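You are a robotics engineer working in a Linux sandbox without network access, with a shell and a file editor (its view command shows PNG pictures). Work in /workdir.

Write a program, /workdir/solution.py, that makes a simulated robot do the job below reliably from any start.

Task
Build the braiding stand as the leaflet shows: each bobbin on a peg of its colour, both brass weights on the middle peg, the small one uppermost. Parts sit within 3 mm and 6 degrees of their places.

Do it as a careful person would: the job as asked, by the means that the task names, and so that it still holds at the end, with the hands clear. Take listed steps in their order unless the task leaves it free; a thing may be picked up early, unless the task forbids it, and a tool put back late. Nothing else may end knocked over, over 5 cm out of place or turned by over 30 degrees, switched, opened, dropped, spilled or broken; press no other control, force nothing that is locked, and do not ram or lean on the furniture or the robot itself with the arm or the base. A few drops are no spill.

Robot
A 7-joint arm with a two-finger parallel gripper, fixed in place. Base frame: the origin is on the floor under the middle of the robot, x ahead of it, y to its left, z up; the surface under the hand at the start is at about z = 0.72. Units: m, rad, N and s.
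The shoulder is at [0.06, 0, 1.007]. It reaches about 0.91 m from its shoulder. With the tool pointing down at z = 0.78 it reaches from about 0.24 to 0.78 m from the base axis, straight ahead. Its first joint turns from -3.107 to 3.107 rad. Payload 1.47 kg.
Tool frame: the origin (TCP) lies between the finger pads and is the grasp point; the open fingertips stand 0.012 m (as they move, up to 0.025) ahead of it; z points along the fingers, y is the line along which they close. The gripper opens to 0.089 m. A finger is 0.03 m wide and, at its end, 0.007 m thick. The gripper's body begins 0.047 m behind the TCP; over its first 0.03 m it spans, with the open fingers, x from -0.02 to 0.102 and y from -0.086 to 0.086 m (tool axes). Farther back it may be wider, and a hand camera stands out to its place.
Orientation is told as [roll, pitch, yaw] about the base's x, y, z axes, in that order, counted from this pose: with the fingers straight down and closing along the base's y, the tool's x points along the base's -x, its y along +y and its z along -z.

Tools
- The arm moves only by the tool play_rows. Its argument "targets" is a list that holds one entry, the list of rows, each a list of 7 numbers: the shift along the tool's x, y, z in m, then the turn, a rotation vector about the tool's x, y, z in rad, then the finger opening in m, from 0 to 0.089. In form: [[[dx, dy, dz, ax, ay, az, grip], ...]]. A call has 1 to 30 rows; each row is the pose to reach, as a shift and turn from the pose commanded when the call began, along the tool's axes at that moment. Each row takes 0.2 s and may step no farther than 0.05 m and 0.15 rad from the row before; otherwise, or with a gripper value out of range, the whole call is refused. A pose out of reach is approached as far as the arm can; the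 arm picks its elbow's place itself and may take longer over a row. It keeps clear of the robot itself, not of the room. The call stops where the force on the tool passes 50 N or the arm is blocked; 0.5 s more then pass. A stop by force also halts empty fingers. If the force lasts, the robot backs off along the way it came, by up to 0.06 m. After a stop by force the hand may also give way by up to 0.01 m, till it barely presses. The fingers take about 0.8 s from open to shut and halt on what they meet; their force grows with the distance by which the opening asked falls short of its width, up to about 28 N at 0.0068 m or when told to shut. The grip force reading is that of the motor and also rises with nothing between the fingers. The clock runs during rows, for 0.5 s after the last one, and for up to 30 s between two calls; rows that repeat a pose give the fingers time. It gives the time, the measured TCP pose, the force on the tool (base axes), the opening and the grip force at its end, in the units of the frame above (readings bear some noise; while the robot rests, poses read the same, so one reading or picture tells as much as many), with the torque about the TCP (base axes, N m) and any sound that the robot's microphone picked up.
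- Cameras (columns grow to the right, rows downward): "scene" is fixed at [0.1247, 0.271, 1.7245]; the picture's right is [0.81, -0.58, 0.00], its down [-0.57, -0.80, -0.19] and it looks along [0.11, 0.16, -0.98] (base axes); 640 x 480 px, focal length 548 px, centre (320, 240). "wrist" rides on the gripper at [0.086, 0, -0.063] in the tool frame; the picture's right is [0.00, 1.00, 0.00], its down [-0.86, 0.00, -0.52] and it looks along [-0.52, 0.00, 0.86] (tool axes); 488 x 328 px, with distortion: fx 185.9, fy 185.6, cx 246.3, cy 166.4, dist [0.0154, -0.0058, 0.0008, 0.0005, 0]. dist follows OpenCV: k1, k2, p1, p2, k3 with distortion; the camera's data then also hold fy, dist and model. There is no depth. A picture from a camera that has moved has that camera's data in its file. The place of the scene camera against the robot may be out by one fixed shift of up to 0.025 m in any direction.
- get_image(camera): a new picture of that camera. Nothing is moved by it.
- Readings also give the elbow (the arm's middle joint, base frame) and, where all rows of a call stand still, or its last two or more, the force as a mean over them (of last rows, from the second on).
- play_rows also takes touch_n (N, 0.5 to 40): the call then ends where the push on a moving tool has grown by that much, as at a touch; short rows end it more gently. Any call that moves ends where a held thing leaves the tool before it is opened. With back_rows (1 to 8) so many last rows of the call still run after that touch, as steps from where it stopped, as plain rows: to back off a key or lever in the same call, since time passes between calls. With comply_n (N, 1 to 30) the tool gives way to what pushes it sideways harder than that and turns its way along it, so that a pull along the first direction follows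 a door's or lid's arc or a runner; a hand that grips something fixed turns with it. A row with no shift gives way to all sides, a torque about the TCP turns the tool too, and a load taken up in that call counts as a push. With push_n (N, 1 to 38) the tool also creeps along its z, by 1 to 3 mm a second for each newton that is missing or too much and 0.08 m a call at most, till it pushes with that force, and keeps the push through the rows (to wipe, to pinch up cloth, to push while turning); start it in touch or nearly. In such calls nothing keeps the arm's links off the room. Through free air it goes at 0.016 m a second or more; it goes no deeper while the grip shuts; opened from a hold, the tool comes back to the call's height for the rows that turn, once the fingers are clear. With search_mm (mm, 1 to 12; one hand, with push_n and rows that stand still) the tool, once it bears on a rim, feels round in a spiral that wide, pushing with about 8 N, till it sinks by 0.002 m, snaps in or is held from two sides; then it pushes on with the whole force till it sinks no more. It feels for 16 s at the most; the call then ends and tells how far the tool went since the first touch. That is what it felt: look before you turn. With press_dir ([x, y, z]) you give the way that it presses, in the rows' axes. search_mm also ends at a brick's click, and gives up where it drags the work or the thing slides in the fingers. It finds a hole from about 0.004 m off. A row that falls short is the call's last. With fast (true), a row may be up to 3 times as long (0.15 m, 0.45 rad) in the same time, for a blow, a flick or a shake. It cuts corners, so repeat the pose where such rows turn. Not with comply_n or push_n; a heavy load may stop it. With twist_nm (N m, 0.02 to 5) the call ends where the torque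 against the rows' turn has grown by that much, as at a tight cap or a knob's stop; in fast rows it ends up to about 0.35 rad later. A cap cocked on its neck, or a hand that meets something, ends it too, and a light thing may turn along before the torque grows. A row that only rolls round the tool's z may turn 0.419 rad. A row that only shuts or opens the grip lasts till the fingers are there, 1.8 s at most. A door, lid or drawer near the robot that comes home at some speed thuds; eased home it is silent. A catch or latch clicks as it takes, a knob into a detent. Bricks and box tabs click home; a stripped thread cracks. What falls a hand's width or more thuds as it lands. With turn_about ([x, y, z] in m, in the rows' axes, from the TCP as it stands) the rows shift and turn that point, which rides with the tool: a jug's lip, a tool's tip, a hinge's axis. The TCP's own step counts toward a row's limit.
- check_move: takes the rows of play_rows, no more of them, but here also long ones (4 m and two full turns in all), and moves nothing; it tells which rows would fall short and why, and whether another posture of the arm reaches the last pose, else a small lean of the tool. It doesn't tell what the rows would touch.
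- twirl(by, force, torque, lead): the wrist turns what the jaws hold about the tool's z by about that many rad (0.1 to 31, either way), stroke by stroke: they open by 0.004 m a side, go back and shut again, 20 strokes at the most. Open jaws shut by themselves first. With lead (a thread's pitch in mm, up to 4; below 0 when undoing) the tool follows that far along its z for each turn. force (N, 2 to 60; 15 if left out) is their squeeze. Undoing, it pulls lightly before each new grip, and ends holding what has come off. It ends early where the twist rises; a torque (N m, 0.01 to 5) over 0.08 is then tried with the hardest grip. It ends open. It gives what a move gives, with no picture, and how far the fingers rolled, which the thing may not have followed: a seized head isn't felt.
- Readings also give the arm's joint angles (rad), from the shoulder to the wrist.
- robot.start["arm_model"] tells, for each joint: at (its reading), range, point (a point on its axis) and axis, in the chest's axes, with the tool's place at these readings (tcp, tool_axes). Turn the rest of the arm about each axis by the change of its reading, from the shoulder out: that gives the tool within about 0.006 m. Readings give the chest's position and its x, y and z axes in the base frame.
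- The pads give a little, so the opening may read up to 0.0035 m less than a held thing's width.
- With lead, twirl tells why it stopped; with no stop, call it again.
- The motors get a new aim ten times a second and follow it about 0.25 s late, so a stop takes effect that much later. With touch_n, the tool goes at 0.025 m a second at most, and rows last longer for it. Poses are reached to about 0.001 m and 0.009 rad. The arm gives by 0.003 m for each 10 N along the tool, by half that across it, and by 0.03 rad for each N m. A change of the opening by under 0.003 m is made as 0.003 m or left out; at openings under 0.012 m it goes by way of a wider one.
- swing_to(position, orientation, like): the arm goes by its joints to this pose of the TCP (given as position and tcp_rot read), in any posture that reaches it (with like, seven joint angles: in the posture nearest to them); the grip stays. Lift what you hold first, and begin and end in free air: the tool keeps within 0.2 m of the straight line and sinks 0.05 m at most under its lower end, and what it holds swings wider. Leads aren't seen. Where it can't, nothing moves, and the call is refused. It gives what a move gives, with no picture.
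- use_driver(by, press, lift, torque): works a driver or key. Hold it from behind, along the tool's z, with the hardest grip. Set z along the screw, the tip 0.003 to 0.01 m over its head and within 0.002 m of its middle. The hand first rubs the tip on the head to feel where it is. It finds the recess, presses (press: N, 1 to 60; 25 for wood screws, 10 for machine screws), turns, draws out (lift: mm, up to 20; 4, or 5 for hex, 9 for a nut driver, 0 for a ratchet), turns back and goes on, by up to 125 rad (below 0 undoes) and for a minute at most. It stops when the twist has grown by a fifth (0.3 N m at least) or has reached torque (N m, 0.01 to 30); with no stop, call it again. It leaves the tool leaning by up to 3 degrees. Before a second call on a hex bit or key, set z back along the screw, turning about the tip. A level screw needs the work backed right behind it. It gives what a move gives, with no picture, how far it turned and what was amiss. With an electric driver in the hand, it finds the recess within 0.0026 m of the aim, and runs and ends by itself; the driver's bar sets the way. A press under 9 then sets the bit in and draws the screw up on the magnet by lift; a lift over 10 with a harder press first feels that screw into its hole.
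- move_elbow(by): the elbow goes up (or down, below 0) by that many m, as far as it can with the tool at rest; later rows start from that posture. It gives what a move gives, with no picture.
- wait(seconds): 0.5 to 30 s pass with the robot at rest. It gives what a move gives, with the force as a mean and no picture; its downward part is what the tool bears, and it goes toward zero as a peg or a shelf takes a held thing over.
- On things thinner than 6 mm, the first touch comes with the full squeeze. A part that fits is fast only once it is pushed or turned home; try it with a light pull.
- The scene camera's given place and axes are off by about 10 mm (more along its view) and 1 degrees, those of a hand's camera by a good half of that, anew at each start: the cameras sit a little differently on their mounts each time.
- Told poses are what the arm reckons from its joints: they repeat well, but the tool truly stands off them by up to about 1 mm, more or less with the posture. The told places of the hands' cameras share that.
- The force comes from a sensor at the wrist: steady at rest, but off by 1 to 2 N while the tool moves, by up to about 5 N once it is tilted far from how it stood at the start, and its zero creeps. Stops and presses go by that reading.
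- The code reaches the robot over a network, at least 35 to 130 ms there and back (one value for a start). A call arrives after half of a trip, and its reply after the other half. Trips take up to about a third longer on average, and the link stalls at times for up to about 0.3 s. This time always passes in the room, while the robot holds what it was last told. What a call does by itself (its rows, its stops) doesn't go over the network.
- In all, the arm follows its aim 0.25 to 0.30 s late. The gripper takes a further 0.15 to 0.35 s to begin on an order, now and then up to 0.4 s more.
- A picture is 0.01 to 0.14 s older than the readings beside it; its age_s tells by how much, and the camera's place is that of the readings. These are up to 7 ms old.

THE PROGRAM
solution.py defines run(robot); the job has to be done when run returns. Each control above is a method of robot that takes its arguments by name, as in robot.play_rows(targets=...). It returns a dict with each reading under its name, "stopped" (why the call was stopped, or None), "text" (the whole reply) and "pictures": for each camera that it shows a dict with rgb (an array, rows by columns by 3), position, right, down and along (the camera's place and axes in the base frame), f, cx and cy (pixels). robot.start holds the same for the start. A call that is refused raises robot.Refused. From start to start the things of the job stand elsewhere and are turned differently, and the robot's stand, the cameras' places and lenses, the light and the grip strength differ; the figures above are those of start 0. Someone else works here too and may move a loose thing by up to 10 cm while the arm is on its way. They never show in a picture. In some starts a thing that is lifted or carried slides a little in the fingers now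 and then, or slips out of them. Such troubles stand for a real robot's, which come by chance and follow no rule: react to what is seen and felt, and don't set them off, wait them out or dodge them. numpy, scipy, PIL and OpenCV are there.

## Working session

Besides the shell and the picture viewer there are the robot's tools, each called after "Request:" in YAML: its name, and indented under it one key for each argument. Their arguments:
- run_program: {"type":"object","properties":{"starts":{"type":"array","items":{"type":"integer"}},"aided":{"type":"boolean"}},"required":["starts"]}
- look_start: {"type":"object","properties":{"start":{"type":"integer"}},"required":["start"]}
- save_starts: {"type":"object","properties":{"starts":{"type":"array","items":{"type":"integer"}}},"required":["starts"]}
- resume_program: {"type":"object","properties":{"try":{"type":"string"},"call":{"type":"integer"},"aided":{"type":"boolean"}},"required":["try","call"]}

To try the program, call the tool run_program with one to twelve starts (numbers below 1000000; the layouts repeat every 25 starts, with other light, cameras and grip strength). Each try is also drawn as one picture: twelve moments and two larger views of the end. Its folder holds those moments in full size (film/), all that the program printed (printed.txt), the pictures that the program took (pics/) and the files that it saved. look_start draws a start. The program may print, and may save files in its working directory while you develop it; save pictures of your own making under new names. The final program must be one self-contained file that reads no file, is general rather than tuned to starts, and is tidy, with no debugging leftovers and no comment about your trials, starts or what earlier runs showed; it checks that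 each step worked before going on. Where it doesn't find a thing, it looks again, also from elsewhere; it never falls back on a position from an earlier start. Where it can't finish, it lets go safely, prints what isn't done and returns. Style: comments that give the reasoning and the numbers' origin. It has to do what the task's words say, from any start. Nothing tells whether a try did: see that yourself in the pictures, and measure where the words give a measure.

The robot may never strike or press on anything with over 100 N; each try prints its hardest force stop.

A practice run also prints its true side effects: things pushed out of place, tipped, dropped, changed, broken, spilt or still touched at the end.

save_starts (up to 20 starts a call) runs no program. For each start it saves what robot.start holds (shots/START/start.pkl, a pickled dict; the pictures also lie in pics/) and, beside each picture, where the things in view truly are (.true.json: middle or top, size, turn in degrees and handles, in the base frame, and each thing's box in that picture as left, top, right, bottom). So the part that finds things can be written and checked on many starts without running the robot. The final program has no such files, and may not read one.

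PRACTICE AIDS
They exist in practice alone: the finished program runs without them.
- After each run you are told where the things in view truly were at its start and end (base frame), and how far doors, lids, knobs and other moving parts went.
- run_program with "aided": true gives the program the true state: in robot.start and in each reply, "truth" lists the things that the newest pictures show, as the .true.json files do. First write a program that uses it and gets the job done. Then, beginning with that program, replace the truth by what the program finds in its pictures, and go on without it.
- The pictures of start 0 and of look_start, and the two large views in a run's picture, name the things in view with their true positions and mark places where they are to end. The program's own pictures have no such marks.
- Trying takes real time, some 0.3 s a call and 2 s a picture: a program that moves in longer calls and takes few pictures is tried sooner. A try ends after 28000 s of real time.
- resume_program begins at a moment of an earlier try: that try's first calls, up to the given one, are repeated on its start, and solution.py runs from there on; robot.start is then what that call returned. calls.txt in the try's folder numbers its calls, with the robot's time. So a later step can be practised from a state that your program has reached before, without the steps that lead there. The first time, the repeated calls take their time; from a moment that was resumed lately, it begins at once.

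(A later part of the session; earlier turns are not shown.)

Request:
run_program:
  starts: [84,85,86,87,88,89,90,91]
  aided: true

```text
start 84: the program ran to its end; ended at 1116 s after 563 calls; force stops 0; side effects: none; picture: runs/027_start84/film.png
truly, at the start (base frame, m): braiding stand base middle [0.447, -0.029, 0.747], turned -92.0 degrees; large counterweight middle [0.395, -0.191, 0.726], turned -21.0 degrees; small counterweight middle [0.364, -0.282, 0.726], turned -88.0 degrees; red braiding bobbin middle [0.523, -0.305, 0.738], turned -131.0 degrees; red braiding bobbin middle [0.336, -0.208, 0.738], turned -177.0 degrees; yellow braiding bobbin middle [0.595, -0.143, 0.738], turned 147.0 degrees; yellow braiding bobbin middle [0.389, -0.357, 0.738], turned 110.0 degrees; blue braiding bobbin middle [0.63, -0.217, 0.738], turned -90.0 degrees; blue braiding bobbin middle [0.615, -0.379, 0.738], turned 144.0 degrees; green braiding bobbin middle [0.473, -0.196, 0.738], turned 64.0 degrees; green braiding bobbin middle [0.736, -0.266, 0.738], turned -121.0 degrees; braiding stand leg middle [0.545, 0.245, 0.821], turned -94.0 degrees; braiding stand leg middle [0.605, 0.241, 0.821], turned -94.0 degrees; braiding stand leg middle [0.54, 0.177, 0.821], turned -94.0 degrees; braiding stand leg middle [0.6, 0.173, 0.821], turned -94.0 degrees; braiding stand top middle [0.37, 0.224, 0.743], turned 66.0 degrees
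truly, at the end (base frame, m): braiding stand base middle [0.446, -0.029, 0.747], turned -92.0 degrees; large counterweight middle [0.446, -0.029, 0.75], turned -95.0 degrees; small counterweight middle [0.446, -0.029, 0.763], turned 54.0 degrees; red braiding bobbin middle [0.368, 0.003, 0.762], turned -73.0 degrees; red braiding bobbin middle [0.367, -0.056, 0.762], turned 115.0 degrees; yellow braiding bobbin middle [0.414, -0.106, 0.762], turned 115.0 degrees; yellow braiding bobbin middle [0.474, -0.108, 0.762], turned -149.0 degrees; blue braiding bobbin middle [0.523, -0.061, 0.762], turned -124.0 degrees; blue braiding bobbin middle [0.525, -0.001, 0.762], turned 133.0 degrees; green braiding bobbin middle [0.477, 0.048, 0.762], turned 102.0 degrees; green braiding bobbin middle [0.418, 0.05, 0.762], turned -55.0 degrees; braiding stand leg middle [0.405, 0.014, 0.819], turned -145.0 degrees; braiding stand leg middle [0.489, 0.012, 0.819], turned -161.0 degrees; braiding stand leg middle [0.487, -0.072, 0.819], turned -61.0 degrees; braiding stand leg middle [0.403, -0.07, 0.819], turned -115.0 degrees; braiding stand top middle [0.446, -0.029, 0.903], turned -1.0 degrees
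Looking again: INJECTED drop
Looking again: INJECTED drop
Looking again: INJECTED drop
Looking again: the base is not where it was
Looking again: INJECTED drop
Looking again: INJECTED drop
Looking again: the top has shifted in the fingers
The stand is built.

start 85: the program ran to its end; ended at 1030 s after 503 calls; force stops 0; side effects: none; picture: runs/027_start85/film.png
truly, at the start (base frame, m): braiding stand base middle [0.435, 0.415, 0.747], turned 50.0 degrees; large counterweight middle [0.239, 0.327, 0.726], turned 116.0 degrees; small counterweight middle [0.415, 0.218, 0.726], turned 155.0 degrees; red braiding bobbin middle [0.625, 0.341, 0.738], turned 155.0 degrees; red braiding bobbin middle [0.52, 0.243, 0.738], turned 160.0 degrees; yellow braiding bobbin middle [0.59, 0.289, 0.738], turned 75.0 degrees; yellow braiding bobbin middle [0.619, 0.188, 0.738], turned 84.0 degrees; blue braiding bobbin middle [0.682, 0.287, 0.738], turned 176.0 degrees; blue braiding bobbin middle [0.748, 0.31, 0.738], turned 6.0 degrees; green braiding bobbin middle [0.539, 0.136, 0.738], turned 50.0 degrees; green braiding bobbin middle [0.507, 0.074, 0.738], turned 50.0 degrees; braiding stand leg middle [0.293, 0.63, 0.821], turned -48.0 degrees; braiding stand leg middle [0.338, 0.67, 0.821], turned -48.0 degrees; braiding stand leg middle [0.339, 0.58, 0.821], turned -48.0 degrees; braiding stand leg middle [0.383, 0.62, 0.821], turned -48.0 degrees; braiding stand top middle [0.154, 0.513, 0.738], turned -51.0 degrees
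truly, at the end (base frame, m): braiding stand base middle [0.435, 0.415, 0.747], turned 50.0 degrees; red braiding bobbin middle [0.475, 0.342, 0.762], turned 125.0 degrees; red braiding bobbin middle [0.514, 0.387, 0.762], turned -131.0 degrees; yellow braiding bobbin middle [0.463, 0.494, 0.762], turned 95.0 degrees; yellow braiding bobbin middle [0.508, 0.455, 0.762], turned -133.0 degrees; blue braiding bobbin middle [0.356, 0.443, 0.762], turned 106.0 degrees; green braiding bobbin middle [0.362, 0.375, 0.762], turned 80.0 degrees; green braiding bobbin middle [0.408, 0.336, 0.762], turned 75.0 degrees; braiding stand leg middle [0.494, 0.42, 0.819], turned -69.0 degrees; braiding stand leg middle [0.376, 0.41, 0.819], turned -57.0 degrees; braiding stand leg middle [0.43, 0.474, 0.819], turned 79.0 degrees; braiding stand leg middle [0.44, 0.356, 0.819], turned -78.0 degrees; braiding stand top middle [0.435, 0.415, 0.903], turned 140.0 degrees; leaflet middle [0.634, 0.627, 0.853], turned -46.0 degrees; rest block middle [0.206, 0.432, 0.727], turned -51.0 degrees; leg block middle [0.338, 0.625, 0.733], turned -48.0 degrees
Looking again: INJECTED drop
Looking again: stopped in row 4: the held thing left the tool
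Looking again: INJECTED drop
Looking again: INJECTED drop
Looking again: INJECTED drop
Looking again: stopped in row 11: the held thing left the tool
Looking again: INJECTED drop
The stand is built.

start 86: the program ran to its end; ended at 963 s after 484 calls; force stops 0; side effects: none; picture: runs/027_start86/film.png
truly, at the start (base frame, m): braiding stand base middle [0.463, 0.36, 0.747], turned -129.0 degrees; large counterweight middle [0.673, 0.249, 0.726], turned 85.0 degrees; small counterweight middle [0.348, 0.232, 0.726], turned -130.0 degrees; red braiding bobbin middle [0.704, 0.322, 0.738], turned -30.0 degrees; red braiding bobbin middle [0.615, 0.031, 0.738], turned 63.0 degrees; yellow braiding bobbin middle [0.477, 0.01, 0.738], turned 165.0 degrees; yellow braiding bobbin middle [0.769, 0.183, 0.738], turned 4.0 degrees; blue braiding bobbin middle [0.453, 0.096, 0.738], turned 84.0 degrees; blue braiding bobbin middle [0.492, 0.164, 0.738], turned 23.0 degrees; green braiding bobbin middle [0.559, 0.238, 0.738], turned -112.0 degrees; green braiding bobbin middle [0.696, 0.109, 0.738], turned 40.0 degrees; braiding stand leg middle [0.297, 0.62, 0.821], turned -53.0 degrees; braiding stand leg middle [0.345, 0.655, 0.821], turned -53.0 degrees; braiding stand leg middle [0.338, 0.565, 0.821], turned -53.0 degrees; braiding stand leg middle [0.386, 0.601, 0.821], turned -53.0 degrees; braiding stand top middle [0.233, 0.468, 0.743], turned 48.0 degrees
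truly, at the end (base frame, m): braiding stand base middle [0.463, 0.36, 0.747], turned -129.0 degrees; red braiding bobbin middle [0.422, 0.433, 0.762], turned 100.0 degrees; yellow braiding bobbin middle [0.391, 0.319, 0.762], turned -155.0 degrees; yellow braiding bobbin middle [0.437, 0.281, 0.762], turned -54.0 degrees; blue braiding bobbin middle [0.505, 0.288, 0.762], turned -166.0 degrees; blue braiding bobbin middle [0.543, 0.334, 0.762], turned 13.0 degrees; green braiding bobbin middle [0.536, 0.402, 0.762], turned -103.0 degrees; green braiding bobbin middle [0.49, 0.44, 0.762], turned 79.0 degrees; braiding stand leg middle [0.404, 0.354, 0.819], turned -73.0 degrees; braiding stand leg middle [0.458, 0.419, 0.819], turned -38.0 degrees; braiding stand leg middle [0.469, 0.301, 0.819], turned -108.0 degrees; braiding stand leg middle [0.522, 0.366, 0.819], turned -72.0 degrees; braiding stand top middle [0.463, 0.36, 0.903], turned -39.0 degrees; rest block middle [0.229, 0.435, 0.727], turned -39.0 degrees; leg block middle [0.342, 0.61, 0.733], turned -53.0 degrees; leaflet middle [0.721, 0.519, 0.853], turned -40.0 degrees
Looking again: INJECTED drop
Looking again: INJECTED drop
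Looking again: INJECTED drop
Looking again: INJECTED drop
Looking again: INJECTED drop
The stand is built.

start 87: the program ran to its end; ended at 1381 s after 653 calls; force stops 5, the hardest at 56 N; side effects: none; picture: runs/027_start87/film.png
truly, at the start (base frame, m): braiding stand base middle [0.378, 0.447, 0.747], turned 47.0 degrees; large counterweight middle [0.468, 0.213, 0.726], turned -130.0 degrees; small counterweight middle [0.528, 0.186, 0.726], turned 178.0 degrees; red braiding bobbin middle [0.488, 0.066, 0.738], turned 140.0 degrees; red braiding bobbin middle [0.322, 0.261, 0.738], turned 53.0 degrees; yellow braiding bobbin middle [0.524, 0.36, 0.738], turned 14.0 degrees; yellow braiding bobbin middle [0.653, 0.231, 0.738], turned 153.0 degrees; blue braiding bobbin middle [0.515, 0.269, 0.738], turned -130.0 degrees; blue braiding bobbin middle [0.621, 0.288, 0.738], turned 74.0 degrees; green braiding bobbin middle [0.603, 0.378, 0.738], turned -88.0 degrees; green braiding bobbin middle [0.355, 0.198, 0.738], turned -126.0 degrees; braiding stand leg middle [0.26, 0.663, 0.821], turned -39.0 degrees; braiding stand leg middle [0.298, 0.71, 0.821], turned -39.0 degrees; braiding stand leg middle [0.312, 0.62, 0.821], turned -39.0 degrees; braiding stand leg middle [0.35, 0.667, 0.821], turned -39.0 degrees; braiding stand top middle [0.121, 0.566, 0.743], turned -113.0 degrees
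truly, at the end (base frame, m): braiding stand base middle [0.378, 0.447, 0.747], turned 47.0 degrees; large counterweight middle [0.379, 0.447, 0.75], turned -19.0 degrees; small counterweight middle [0.378, 0.448, 0.763], turned 110.0 degrees; red braiding bobbin middle [0.456, 0.417, 0.762], turned 156.0 degrees; red braiding bobbin middle [0.415, 0.372, 0.762], turned -12.0 degrees; yellow braiding bobbin middle [0.453, 0.485, 0.762], turned 51.0 degrees; yellow braiding bobbin middle [0.41, 0.525, 0.762], turned -86.0 degrees; blue braiding bobbin middle [0.341, 0.522, 0.762], turned -162.0 degrees; blue braiding bobbin middle [0.301, 0.478, 0.762], turned 161.0 degrees; green braiding bobbin middle [0.347, 0.37, 0.762], turned 5.0 degrees; green braiding bobbin middle [0.303, 0.411, 0.762], turned -109.0 degrees; braiding stand leg middle [0.358, 0.403, 0.753], turned -66.0 degrees; braiding stand leg middle [0.298, 0.71, 0.821], turned -39.0 degrees; braiding stand leg middle [0.376, 0.507, 0.819], turned 176.0 degrees; braiding stand leg middle [0.38, 0.388, 0.819], turned -60.0 degrees; braiding stand top middle [0.121, 0.566, 0.743], turned -113.0 degrees
Looking again: INJECTED drop
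Looking again: INJECTED drop
Looking again: INJECTED drop
Looking again: the fingers met something beside the leg
Looking again: the fingers met something beside the leg
Looking again: the base is not where it was
Looking again: the leg doesn't sit in its place
Looking again: stopped in row 3: the force on the tool passed its limit at 55 N (the readings are from after t
Looking again: stopped in row 3: the force on the tool passed its limit at 55 N (the readings are from after t
Looking again: stopped in row 3: the force on the tool passed its limit at 54 N (the readings are from after t
Looking again: stopped in row 3: the force on the tool passed its limit at 55 N (the readings are from after t
Looking again: the leg is not where it was
Looking again: stopped in row 3: the force on the tool passed its limit at 56 N (the readings are from after t
Not fitted: 2 x leg, 1 x top

start 88: the program ran to its end; ended at 1282 s after 633 calls; force stops 0; side effects: none; picture: runs/027_start88/film.png
truly, at the start (base frame, m): braiding stand base middle [0.467, -0.055, 0.747], turned -87.0 degrees; large counterweight middle [0.277, 0.061, 0.726], turned 173.0 degrees; small counterweight middle [0.258, -0.06, 0.726], turned 172.0 degrees; red braiding bobbin middle [0.433, -0.37, 0.738], turned 150.0 degrees; red braiding bobbin middle [0.324, -0.082, 0.738], turned 8.0 degrees; yellow braiding bobbin middle [0.586, -0.292, 0.738], turned -47.0 degrees; yellow braiding bobbin middle [0.57, -0.215, 0.738], turned -136.0 degrees; blue braiding bobbin middle [0.667, -0.383, 0.738], turned 5.0 degrees; blue braiding bobbin middle [0.428, -0.217, 0.738], turned -174.0 degrees; green braiding bobbin middle [0.367, -0.27, 0.738], turned -117.0 degrees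; green braiding bobbin middle [0.327, -0.398, 0.738], turned 91.0 degrees; braiding stand leg middle [0.557, 0.202, 0.821], turned -110.0 degrees; braiding stand leg middle [0.613, 0.182, 0.821], turned -110.0 degrees; braiding stand leg middle [0.534, 0.139, 0.821], turned -110.0 degrees; braiding stand leg middle [0.59, 0.118, 0.821], turned -110.0 degrees; braiding stand top middle [0.38, 0.225, 0.743], turned -85.0 degrees
truly, at the end (base frame, m): braiding stand base middle [0.467, -0.055, 0.747], turned -87.0 degrees; red braiding bobbin middle [0.388, -0.029, 0.762], turned -112.0 degrees; red braiding bobbin middle [0.39, -0.089, 0.762], turned 58.0 degrees; yellow braiding bobbin middle [0.441, -0.135, 0.762], turned -53.0 degrees; yellow braiding bobbin middle [0.5, -0.132, 0.762], turned -83.0 degrees; blue braiding bobbin middle [0.543, -0.022, 0.762], turned -92.0 degrees; blue braiding bobbin middle [0.546, -0.082, 0.762], turned -175.0 degrees; green braiding bobbin middle [0.433, 0.021, 0.762], turned -74.0 degrees; green braiding bobbin middle [0.493, 0.024, 0.762], turned 155.0 degrees; braiding stand leg middle [0.507, -0.011, 0.819], turned -148.0 degrees; braiding stand leg middle [0.423, -0.015, 0.819], turned -105.0 degrees; braiding stand leg middle [0.427, -0.099, 0.819], turned -29.0 degrees; braiding stand leg middle [0.511, -0.095, 0.819], turned -131.0 degrees; braiding stand top middle [0.467, -0.055, 0.903], turned -87.0 degrees; leaflet middle [0.803, -0.097, 0.853], turned -96.0 degrees; leg block middle [0.573, 0.16, 0.733], turned -110.0 degrees
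Looking again: stopped in row 4: the held thing left the tool
Looking again: INJECTED drop
Looking again: stopped in row 10: the held thing left the tool
Looking again: INJECTED drop
Looking again: INJECTED drop
Looking again: the leg doesn't sit in its place
Looking again: INJECTED drop
Looking again: the leg doesn't sit in its place
Looking again: the leg is not where it was
Looking again: INJECTED drop
The stand is built.

start 89: the program ran to its end; ended at 1431 s after 674 calls; force stops 0; side effects: none; picture: runs/027_start89/film.png
truly, at the start (base frame, m): braiding stand base middle [0.367, 0.368, 0.747], turned -49.0 degrees; large counterweight middle [0.192, 0.286, 0.726], turned 111.0 degrees; small counterweight middle [0.455, 0.23, 0.726], turned 85.0 degrees; red braiding bobbin middle [0.434, 0.146, 0.738], turned 171.0 degrees; red braiding bobbin middle [0.327, 0.178, 0.738], turned -148.0 degrees; yellow braiding bobbin middle [0.643, 0.118, 0.738], turned -92.0 degrees; yellow braiding bobbin middle [0.491, 0.474, 0.738], turned 83.0 degrees; blue braiding bobbin middle [0.595, 0.345, 0.738], turned -136.0 degrees; blue braiding bobbin middle [0.529, 0.241, 0.738], turned 11.0 degrees; green braiding bobbin middle [0.549, 0.048, 0.738], turned 116.0 degrees; green braiding bobbin middle [0.511, -0.025, 0.738], turned -1.0 degrees; braiding stand leg middle [0.261, 0.575, 0.821], turned -48.0 degrees; braiding stand leg middle [0.305, 0.616, 0.821], turned -48.0 degrees; braiding stand leg middle [0.306, 0.525, 0.821], turned -48.0 degrees; braiding stand leg middle [0.351, 0.565, 0.821], turned -48.0 degrees; braiding stand top middle [0.148, 0.511, 0.743], turned -136.0 degrees
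truly, at the end (base frame, m): braiding stand base middle [0.367, 0.368, 0.747], turned -49.0 degrees; red braiding bobbin middle [0.288, 0.34, 0.762], turned -59.0 degrees; red braiding bobbin middle [0.328, 0.294, 0.762], turned 84.0 degrees; yellow braiding bobbin middle [0.395, 0.29, 0.762], turned -132.0 degrees; yellow braiding bobbin middle [0.441, 0.329, 0.762], turned 170.0 degrees; blue braiding bobbin middle [0.406, 0.442, 0.762], turned -165.0 degrees; blue braiding bobbin middle [0.446, 0.397, 0.762], turned 122.0 degrees; green braiding bobbin middle [0.338, 0.447, 0.762], turned 87.0 degrees; green braiding bobbin middle [0.293, 0.407, 0.762], turned 67.0 degrees; braiding stand leg middle [0.307, 0.372, 0.819], turned -59.0 degrees; braiding stand leg middle [0.371, 0.427, 0.819], turned 166.0 degrees; braiding stand leg middle [0.363, 0.309, 0.819], turned -33.0 degrees; braiding stand leg middle [0.426, 0.364, 0.819], turned -72.0 degrees; braiding stand top middle [0.367, 0.368, 0.903], turned -139.0 degrees; leg block middle [0.328, 0.6, 0.733], turned -34.0 degrees; rest block middle [0.152, 0.479, 0.727], turned -47.0 degrees
Looking again: the large weight doesn't sit in its place
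Looking again: INJECTED drop
Looking again: INJECTED drop
Looking again: INJECTED drop
Looking again: the fingers met something beside the leg
Looking again: the fingers met something beside the leg
Looking again: the fingers met something beside the leg
Looking again: the fingers met something beside the leg
Looking again: INJECTED drop
Looking again: INJECTED drop
The stand is built.

start 90: the program ran to its end; ended at 888 s after 481 calls; force stops 0; side effects: none; picture: runs/027_start90/film.png
truly, at the start (base frame, m): braiding stand base middle [0.445, 0.117, 0.747], turned -93.0 degrees; large counterweight middle [0.471, 0.344, 0.726], turned -55.0 degrees; small counterweight middle [0.274, 0.156, 0.726], turned -6.0 degrees; red braiding bobbin middle [0.54, -0.123, 0.738], turned -50.0 degrees; red braiding bobbin middle [0.291, -0.139, 0.738], turned 168.0 degrees; yellow braiding bobbin middle [0.366, -0.045, 0.738], turned 120.0 degrees; yellow braiding bobbin middle [0.295, -0.026, 0.738], turned -20.0 degrees; blue braiding bobbin middle [0.61, -0.08, 0.738], turned 105.0 degrees; blue braiding bobbin middle [0.446, -0.149, 0.738], turned -113.0 degrees; green braiding bobbin middle [0.357, -0.155, 0.738], turned 12.0 degrees; green braiding bobbin middle [0.443, -0.058, 0.738], turned 108.0 degrees; braiding stand leg middle [0.557, 0.341, 0.821], turned -88.0 degrees; braiding stand leg middle [0.617, 0.343, 0.821], turned -88.0 degrees; braiding stand leg middle [0.559, 0.273, 0.821], turned -88.0 degrees; braiding stand leg middle [0.619, 0.275, 0.821], turned -88.0 degrees; braiding stand top middle [0.323, 0.388, 0.742], turned -136.0 degrees
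truly, at the end (base frame, m): braiding stand base middle [0.445, 0.117, 0.747], turned -93.0 degrees; red braiding bobbin middle [0.368, 0.152, 0.762], turned -103.0 degrees; red braiding bobbin middle [0.365, 0.092, 0.762], turned -8.0 degrees; yellow braiding bobbin middle [0.47, 0.038, 0.762], turned -144.0 degrees; yellow braiding bobbin middle [0.41, 0.042, 0.762], turned 103.0 degrees; blue braiding bobbin middle [0.525, 0.143, 0.762], turned 119.0 degrees; blue braiding bobbin middle [0.521, 0.083, 0.762], turned -86.0 degrees; green braiding bobbin middle [0.42, 0.197, 0.762], turned 135.0 degrees; braiding stand leg middle [0.405, 0.162, 0.819], turned -122.0 degrees; braiding stand leg middle [0.489, 0.157, 0.819], turned -166.0 degrees; braiding stand leg middle [0.4, 0.078, 0.819], turned 165.0 degrees; braiding stand leg middle [0.484, 0.073, 0.819], turned -112.0 degrees; braiding stand top middle [0.445, 0.117, 0.903], turned 177.0 degrees; leaflet middle [0.777, 0.054, 0.853], turned -85.0 degrees; leg block middle [0.588, 0.308, 0.733], turned -88.0 degrees; rest block middle [0.332, 0.335, 0.727], turned -103.0 degrees
Looking again: INJECTED drop
Looking again: INJECTED drop
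Looking again: INJECTED drop
Looking again: INJECTED drop
Looking again: the leg is not where it was
Looking again: INJECTED drop
The stand is built.

start 91: the program ran to its end; ended at 774 s after 440 calls; force stops 0; side effects: none; picture: runs/027_start91/film.png
truly, at the start (base frame, m): braiding stand base middle [0.534, -0.027, 0.747], turned -84.0 degrees; large counterweight middle [0.509, 0.311, 0.726], turned 4.0 degrees; small counterweight middle [0.408, -0.235, 0.726], turned -99.0 degrees; red braiding bobbin middle [0.567, -0.235, 0.738], turned 111.0 degrees; red braiding bobbin middle [0.495, -0.284, 0.738], turned -35.0 degrees; yellow braiding bobbin middle [0.472, -0.18, 0.738], turned 10.0 degrees; yellow braiding bobbin middle [0.32, -0.013, 0.738], turned 77.0 degrees; blue braiding bobbin middle [0.623, -0.311, 0.738], turned -60.0 degrees; blue braiding bobbin middle [0.281, -0.142, 0.738], turned 99.0 degrees; green braiding bobbin middle [0.662, -0.252, 0.738], turned -13.0 degrees; green braiding bobbin middle [0.344, -0.274, 0.738], turned 174.0 degrees; braiding stand leg middle [0.51, 0.232, 0.821], turned -85.0 degrees; braiding stand leg middle [0.57, 0.237, 0.821], turned -85.0 degrees; braiding stand leg middle [0.517, 0.164, 0.821], turned -85.0 degrees; braiding stand leg middle [0.576, 0.17, 0.821], turned -85.0 degrees; braiding stand top middle [0.338, 0.245, 0.74], turned 36.0 degrees
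truly, at the end (base frame, m): braiding stand base middle [0.534, -0.027, 0.747], turned -84.0 degrees; red braiding bobbin middle [0.46, -0.066, 0.762], turned -38.0 degrees; yellow braiding bobbin middle [0.513, -0.108, 0.762], turned 8.0 degrees; blue braiding bobbin middle [0.609, 0.012, 0.762], turned -83.0 degrees; blue braiding bobbin middle [0.615, -0.048, 0.762], turned 135.0 degrees; green braiding bobbin middle [0.496, 0.047, 0.762], turned 15.0 degrees; green braiding bobbin middle [0.556, 0.053, 0.762], turned -110.0 degrees; braiding stand leg middle [0.488, 0.01, 0.819], turned -118.0 degrees; braiding stand leg middle [0.572, 0.019, 0.819], turned -122.0 degrees; braiding stand leg middle [0.58, -0.064, 0.819], turned -126.0 degrees; braiding stand leg middle [0.497, -0.073, 0.819], turned -128.0 degrees; braiding stand top middle [0.534, -0.027, 0.903], turned 6.0 degrees; leaflet middle [0.778, 0.051, 0.853], turned -91.0 degrees; leg block middle [0.543, 0.201, 0.733], turned -85.0 degrees; rest block middle [0.374, 0.189, 0.727], turned -114.0 degrees
Looking again: INJECTED drop
Looking again: INJECTED drop
Looking again: INJECTED drop
Looking again: INJECTED drop
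Looking again: INJECTED drop
The stand is built.
```

```bash
cd /workdir; awk '/INJECTED drop/{n++} n>=3' runs/027_start87/dev.txt | grep -v "view_from\|survey\|fit base" | cut -c1-175 | sed -n 1,130p
```

```text
 576.6 PRINT Looking again: INJECTED drop
 577.8 #291 1 set_grip<release<empty_hand [369.1, 464.0, 1010.0] F [-0.4, -0.2, -1.3] w 12.0 q6 0.69  
 579.5 #292 6 shift<release<empty_hand [369.9, 464.1, 1059.9] F [-0.5, -0.3, -1.0] w 12.0 q6 0.83  
 614.4 STOCK [('top', 0.12, 0.566), ('legL', 0.419, 0.436, 0.753), ('leg', 0.259, 0.664), ('leg', 0.297, 0.71), ('leg', 0.35, 0.667)]
 614.4 ==== PICK leg [453.1, 349.3, 752.9] r 0.53
 635.4 #311 19 travel<pick [422.8, 437.6, 829.9] F [0.5, -0.2, -0.4] w 36.7 q [1.3, 0.7, -0.6, 1.6, 0.5, 1.2, -1.4]  
 635.4 #312 PIC 96 look<follow<pick<move
 635.4      fit leg locate 0.86 moved [-0.4, -0.2, -0.0] turn [-0.0, 0.0, -1.9]
 636.3 #313 1 reach<pick [423.9, 436.5, 824.6] F [0.8, -0.6, -0.7] w 36.7 q6 1.22  
 638.1 #314 5 shift<pick [424.2, 436.0, 808.5] F [0.1, -0.5, 1.4] w 36.7 q6 1.18 STOP stopped in row 3: the force on the tool changed by as much as was aske 
 639.0 #315 1 shift<roll_clear<pick [423.5, 437.0, 833.6] F [0.6, -0.2, 0.2] w 36.7 q6 1.23  
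 640.5 #316 1 set_grip<roll_clear<pick [423.5, 436.1, 833.1] F [0.4, -0.1, -0.3] w 0.0 q6 1.23  
 641.5 #317 2 reach<roll_clear<pick [426.1, 437.1, 794.1] F [0.6, -0.4, -0.2] w 0.0 q6 1.16  
 643.4 #318 8 shift<roll_clear<pick [426.4, 437.3, 786.4] F [0.5, -0.2, 0.5] w 0.0 q6 1.15 STOP stopped in row 7: the force on the tool changed by as much as was aske 
 644.2 #319 1 shift<roll_clear<pick [426.8, 437.4, 786.3] F [0.3, -0.4, 3.0] w 0.0 q6 1.14  
 645.8 #320 5 shift<roll_clear<pick [413.7, 432.1, 787.0] F [0.2, -0.4, 4.7] w 0.0 q6 1.11  
 647.2 #321 4 shift<roll_clear<pick [412.9, 432.2, 797.2] F [0.5, 0.2, -0.5] w 0.0 q6 1.13  
 648.0 #322 1 reach<roll_clear<pick [418.9, 434.5, 793.6] F [0.5, -0.3, -0.4] w 0.0 q6 1.14  
 650.0 #323 8 shift<roll_clear<pick [419.9, 434.8, 787.4] F [0.1, -0.1, -0.1] w 0.0 q6 1.13 STOP stopped in row 7: the force on the tool changed by as much as was aske 
 650.7 #324 1 shift<roll_clear<pick [419.9, 434.7, 787.3] F [0.8, -0.7, 2.6] w 0.0 q6 1.12  
 652.3 #325 5 shift<roll_clear<pick [405.7, 429.2, 785.2] F [0.6, 0.2, -0.3] w 0.0 q6 1.09  
 653.7 #326 4 shift<roll_clear<pick [406.5, 429.0, 797.1] F [0.4, -0.3, -0.1] w 0.0 q6 1.11  
 654.5 #327 1 reach<roll_clear<pick [411.9, 432.4, 794.7] F [0.5, 0.1, 0.1] w 0.0 q6 1.12  
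 656.4 #328 8 shift<roll_clear<pick [412.1, 432.9, 786.8] F [0.5, -0.4, 0.6] w 0.0 q6 1.11 STOP stopped in row 7: the force on the tool changed by as much as was aske 
 657.2 #329 1 shift<roll_clear<pick [412.6, 433.1, 786.8] F [-0.1, -1.2, 4.0] w 0.0 q6 1.11  
 658.8 #330 5 shift<roll_clear<pick [400.9, 426.2, 784.8] F [3.0, -2.4, -0.5] w 0.0 q6 1.07  
 660.1 #331 4 shift<roll_clear<pick [398.2, 427.7, 796.6] F [0.4, 0.0, 0.0] w 0.0 q6 1.09  
 660.9 #332 1 shift<roll_clear<pick [398.8, 427.6, 821.3] F [0.4, 0.3, -0.1] w 0.0 q6 1.14  
 660.9 PRINT Looking again: the fingers met something beside the leg
 662.3 #333 1 set_grip<release<empty_hand [399.0, 427.4, 821.7] F [0.5, -0.1, -0.0] w 12.0 q6 1.14  
 664.1 #334 6 shift<release<empty_hand [398.9, 427.3, 872.5] F [0.6, -0.5, -0.6] w 12.0 q6 1.25  
 700.4 STOCK [('top', 0.12, 0.566), ('legL', 0.415, 0.434, 0.753), ('leg', 0.259, 0.664), ('leg', 0.297, 0.71), ('leg', 0.35, 0.667)]
 700.4 ==== PICK leg [452.5, 349.2, 752.2] r 0.53
 718.9 #353 18 travel<pick [385.9, 487.0, 829.6] F [-0.1, -0.3, -0.9] w 37.2 q [1.1, 0.4, -0.1, 1.9, -0.1, 0.6, -0.9]  
 718.9 #354 PIC 106 look<follow<pick<move
 718.9      fit leg locate 0.77 moved [-0.4, -0.2, -0.0] turn [-0.0, 0.0, -2.1]
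 719.8 #355 1 reach<pick [388.6, 484.2, 824.7] F [0.2, 0.1, -1.3] w 37.2 q6 0.60  
 721.9 #356 5 shift<pick [388.6, 484.8, 799.8] F [-0.5, -1.3, 1.3] w 37.2 q6 0.54 STOP stopped in row 4: the force on the tool changed by as much as was aske 
 722.7 #357 1 shift<roll_clear<pick [387.9, 483.7, 823.3] F [-0.2, -0.8, -0.9] w 37.2 q6 0.59  
 724.1 #358 1 set_grip<roll_clear<pick [388.1, 484.2, 823.9] F [-0.4, -0.1, -1.0] w 0.0 q6 0.59  
 724.9 #359 1 reach<roll_clear<pick [386.4, 484.3, 795.7] F [0.2, -0.4, -0.9] w 0.0 q6 0.53  
 726.8 #360 8 shift<roll_clear<pick [386.2, 484.0, 786.3] F [-0.5, -0.4, -0.1] w 0.0 q6 0.51 STOP stopped in row 7: the force on the tool changed by as much as was aske 
 727.7 #361 1 shift<roll_clear<pick [386.6, 484.2, 786.2] F [-0.6, -1.2, 2.3] w 0.0 q6 0.51  
 729.3 #362 5 shift<roll_clear<pick [399.7, 490.1, 787.3] F [-0.7, -1.3, 3.4] w 0.0 q6 0.53  
 730.6 #363 4 shift<roll_clear<pick [398.7, 489.4, 796.2] F [-0.3, 0.0, -1.0] w 0.0 q6 0.55  
 731.4 #364 1 reach<roll_clear<pick [392.7, 486.8, 795.3] F [-0.1, -0.5, -0.7] w 0.0 q6 0.54  
 733.5 #365 8 shift<roll_clear<pick [392.9, 486.4, 786.4] F [-0.4, -0.4, 0.2] w 0.0 q6 0.52 STOP stopped in row 8: the force on the tool changed by as much as was aske 
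 734.4 #366 1 shift<roll_clear<pick [393.1, 486.5, 786.3] F [-0.5, -1.2, 2.5] w 0.0 q6 0.52  
 735.9 #367 5 shift<roll_clear<pick [405.5, 490.6, 785.6] F [-2.0, -4.7, 3.6] w 0.0 q6 0.54  
 737.3 #368 4 shift<roll_clear<pick [405.8, 490.7, 795.0] F [0.0, -2.9, -1.8] w 0.0 q6 0.56  
 738.2 #369 1 reach<roll_clear<pick [398.5, 491.2, 796.2] F [0.2, -0.2, -0.9] w 0.0 q6 0.55  
 740.1 #370 8 shift<roll_clear<pick [398.5, 491.0, 787.1] F [0.3, 0.2, -0.3] w 0.0 q6 0.53 STOP stopped in row 7: the force on the tool changed by as much as was aske 
 740.9 #371 1 shift<roll_clear<pick [399.3, 491.3, 787.6] F [0.3, -0.2, 2.1] w 0.0 q6 0.53  
 742.5 #372 5 shift<roll_clear<pick [412.8, 492.8, 784.6] F [0.7, -4.9, 0.7] w 0.0 q6 0.55  
 743.9 #373 4 shift<roll_clear<pick [412.0, 493.1, 794.4] F [0.5, -3.3, -2.2] w 0.0 q6 0.58  
 745.5 #374 1 shift<roll_clear<pick [411.1, 496.3, 823.1] F [-0.4, 0.1, -0.8] w 0.0 q6 0.63  
 745.5 PRINT Looking again: the fingers met something beside the leg
 747.6 #375 1 set_grip<release<empty_hand [411.2, 496.3, 822.2] F [-0.3, 0.0, -0.8] w 12.0 q6 0.63  
 749.4 #376 6 shift<release<empty_hand [410.6, 496.4, 872.3] F [0.1, 0.1, -0.9] w 12.0 q6 0.74  
 785.7 STOCK [('top', 0.12, 0.566), ('legL', 0.419, 0.437, 0.753), ('leg', 0.259, 0.664), ('leg', 0.297, 0.71), ('leg', 0.35, 0.667)]
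 785.7 ==== PICK leg [453.3, 350.6, 753.0] r 0.53
 812.5 #395 19 travel<pick [423.6, 438.3, 830.5] F [0.5, -0.2, -0.4] w 36.7 q [0.9, 0.6, -0.1, 1.6, 0.1, 1.2, -1.2]  
 812.5 #396 PIC 116 look<follow<pick<move
 812.5      fit leg locate 0.81 moved [-0.1, -0.4, -0.0] turn [0.0, -0.0, 0.3]
 813.4 #397 1 reach<pick [423.4, 437.4, 825.1] F [0.1, -0.1, -0.6] w 36.7 q6 1.14  
 816.0 #398 6 shift<pick [423.3, 437.0, 776.7] F [0.4, -1.1, 2.9] w 37.2 q6 1.04  
 816.8 #399 1 reach<pick [423.3, 437.0, 776.8] F [0.1, -1.9, 6.1] w 37.2 q6 1.04  
 818.1 #400 1 set_grip<pick [422.3, 438.3, 778.7] F [-2.0, -3.4, 9.4] w 18.0 q6 1.04  
 819.5 #401 4 shift<pick [422.6, 437.7, 818.3] F [0.5, 0.1, -1.0] w 18.0 q6 1.12  
 825.3 #402 19 travel<set_down [529.9, 181.4, 808.1] F [0.7, 0.0, -0.3] w 18.0 q [0.7, 0.4, -0.4, 2.1, 0.5, 0.8, -0.4]  
 830.0 #403 24 shift<set_down<move [530.5, 181.1, 754.8] F [0.1, -0.3, -0.1] w 18.0 q6 0.68 STOP stopped in row 21: the force on the tool changed by as much as was ask 
 831.4 #404 1 set_grip<release<set_down [529.6, 181.1, 754.7] F [0.0, -0.1, -0.3] w 30.0 q6 0.69  
 833.2 #405 6 shift<release<set_down [529.3, 181.9, 804.5] F [0.4, -0.6, -0.9] w 30.0 q6 0.79  
 833.2 ==== PICK leg [440.3, 153.6, 729.5] r 0.41
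 835.9 #406 8 travel<pick [581.2, 204.0, 805.3] F [0.4, -0.1, 0.3] w 36.7 q [0.6, 0.9, -0.4, 1.2, 0.3, 1.5, -0.1]  
 835.9 #407 PIC 117 look<follow<pick
 835.9      fit leg locate 0.72 moved [0.4, -1.0, -0.0] turn [-0.0, 0.0, 6.9]
 836.8 #408 1 reach<pick [577.7, 204.9, 800.5] F [-0.3, -0.4, 0.5] w 36.7 q6 1.49  
 839.3 #409 6 shift<pick [578.4, 204.9, 751.0] F [1.0, -0.4, 0.2] w 36.7 q6 1.39  
 840.7 #410 1 set_grip<pick [578.4, 204.8, 750.9] F [1.0, -0.4, 0.2] w 18.7 q6 1.40  
 842.1 #411 4 shift<pick [578.7, 204.5, 796.0] F [0.3, 0.0, -0.3] w 18.7 q6 1.48  
 848.8 #412 30 travel<put [424.1, 451.3, 995.8] F [0.0, -0.4, -1.5] w 18.7 q [0.8, 0.1, -0.1, 2.1, 1.2, 0.7, -1.8]  
 850.8 #413 7 travel<put [382.7, 486.5, 946.1] F [0.3, 0.4, -1.3] w 18.7 q [0.8, 0.3, -0.1, 2.1, 1.5, 1.0, -2.3]  
 850.8 #414 PIC 118 look<measure<line_up<put
 850.8      true held - believed [-0.4, -0.3, 2.5] tilt 180 braiding stand leg
 850.8      fit leg attempt 0.74 moved [-2.1, -0.4, 0.9] turn [-6.1, 3.7, 0.0]
 850.8      fit leg attempt 0.74 moved [-2.6, 1.3, -4.1] turn [-2.7, 4.9, 0.0]
 850.8      fit leg attempt 0.63 moved [0.5, -3.0, -2.7] turn [-28.8, -13.2, -0.0]
 850.8      fit leg attempt 0.73 moved [-2.0, -0.8, -0.1] turn [-3.3, 4.7, 0.0]
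 850.8      fit leg attempt 0.54 moved [3.1, -6.2, 8.4] turn [-14.4, -13.3, -0.0]
 850.8      fit leg attempt 0.34 moved [1.8, -5.8, 3.3] turn [-21.7, -8.0, -0.0]
 850.8      fit leg attempt 0.39 moved [1.6, -3.8, 3.8] turn [-4.4, -6.3, -0.0]
 850.8      fit leg attempt 0.39 moved [1.5, -3.9, 5.0] turn [-6.6, -6.0, -0.0]
 850.8      fit leg attempt 0.38 moved [1.1, -3.5, 5.6] turn [-11.7, -6.9, -0.0]
 850.8      fit leg attempt 0.35 moved [0.7, -2.1, 2.7] turn [-4.2, -6.1, -0.0]
 850.8      fit leg attempt 0.38 moved [-0.4, -0.9, 1.4] turn [-1.3, -0.4, -0.0]
 850.8      fit leg attempt 0.35 moved [-1.1, -0.7, -0.6] turn [-0.4, 3.7, 0.0]
 850.8      fit leg attempt 0.24 moved [0.3, 0.5, 2.9] turn [20.3, 0.8, -0.0]
 850.8      fit leg attempt 0.39 moved [2.6, -0.4, 2.9] turn [8.7, -4.7, -0.0]
 850.8      fit leg attempt 0.43 moved [2.8, -0.9, 4.8] turn [5.6, -5.7, -0.0]
 850.8      held change [0.9, 1.4, 1.0] [5.3, 4.8, 0.0]
 850.8 PRINT Looking again: the base is not where it was
 852.1 #415 2 shift<rise_to<put_back [382.6, 486.5, 976.0] F [-0.3, 0.6, -1.6] w 18.7 q6 1.02  
 859.0 #416 30 travel<set_down [577.3, 202.9, 968.1] F [0.9, 0.1, -0.4] w 18.7 q [0.6, 0.8, -0.4, 1.0, 0.2, 1.9, -0.1]  
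 860.9 #417 6 travel<set_down [577.3, 202.7, 806.2] F [0.6, -0.1, -0.5] w 18.7 q [0.6, 0.9, -0.4, 1.3, 0.3, 1.5, -0.1]  
 865.7 #418 24 shift<set_down<put_back [577.8, 203.2, 750.8] F [0.5, -0.2, 0.9] w 18.7 q6 1.38 STOP stopped in row 21: the force on the tool changed by as much as was ask 
 866.9 #419 1 set_grip<release<set_down [577.8, 203.1, 750.8] F [0.7, -0.1, 0.4] w 30.7 q6 1.38  
 868.7 #420 6 shift<release<set_down [578.0, 203.0, 800.4] F [0.5, -0.1, 0.1] w 30.7 q6 1.47  
 902.2 STOCK [('top', 0.12, 0.566), ('leg', 0.259, 0.664), ('legL', 0.526, 0.184, 0.729), ('leg', 0.297, 0.71), ('leg', 0.35, 0.667)]
 902.2 ==== PICK leg [439.3, 151.6, 729.1] r 0.41
 922.8 #439 30 travel<pick [580.3, 204.8, 805.0] F [0.8, 0.4, 0.5] w 37.5 q [0.6, 0.9, -0.4, 1.2, 0.3, 1.5, -0.1]  
 922.8 #440 PIC 128 look<follow<pick
 922.8      fit leg locate 0.67 moved [0.2, -1.5, -0.0] turn [0.0, 0.0, 7.4]
 923.8 #441 1 reach<pick [576.4, 202.6, 800.0] F [0.3, 0.0, 0.0] w 37.5 q6 1.48  
 926.4 #442 6 shift<pick [577.0, 202.9, 749.6] F [0.7, 0.2, 0.0] w 37.5 q6 1.39  
 927.6 #443 1 set_grip<pick [577.0, 203.0, 749.7] F [0.6, 0.2, 0.0] w 18.7 q6 1.39  
 929.0 #444 4 shift<pick [575.9, 202.8, 794.8] F [0.4, -0.1, -0.3] w 18.7 q6 1.47  
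 935.1 #445 27 travel<put [355.3, 505.2, 943.7] F [-0.6, 1.1, -2.3] w 18.5 q [1.6, 0.3, -0.3, 2.1, -1.4, 1.0, 2.2]  
 935.1 #446 PIC 129 look<measure<line_up<put
 935.1      true held - believed [-1.1, -0.5, 2.7] tilt 180 braiding stand leg
 935.1      fit leg attempt 0.89 moved [-1.1, -0.4, 1.2] turn [-3.1, 9.6, -0.1]
 935.1      fit leg attempt 0.92 moved [0.8, -0.1, -3.2] turn [-1.6, 3.9, -0.0]
 935.1      fit leg attempt 0.92 moved [-0.3, -0.3, -0.6] turn [-2.0, 5.1, -0.0]
 935.1      fit leg attempt 0.92 moved [-0.6, -0.3, 0.6] turn [-2.0, 5.1, -0.0]
 935.1      fit leg attempt 0.92 moved [-2.5, -0.6, 4.2] turn [-2.4, 6.6, -0.0]
 935.1      fit leg attempt 0.7 moved [-0.5, -0.4, 2.6] turn [-0.6, -3.5, 0.0]
 935.1      fit leg attempt 0.7 moved [-0.6, -0.5, 2.6] turn [-1.0, -2.8, 0.0]
 935.1      fit leg attempt 0.69 moved [-1.3, -0.7, 5.4] turn [-1.8, 0.6, -0.0]
 935.1      fit leg attempt 0.54 moved [-0.3, -0.5, 5.0] turn [0.5, -9.6, 0.0]
 935.1      fit leg attempt 0.47 moved [0.3, -0.4, 3.9] turn [2.5, -16.3, 0.1]
```

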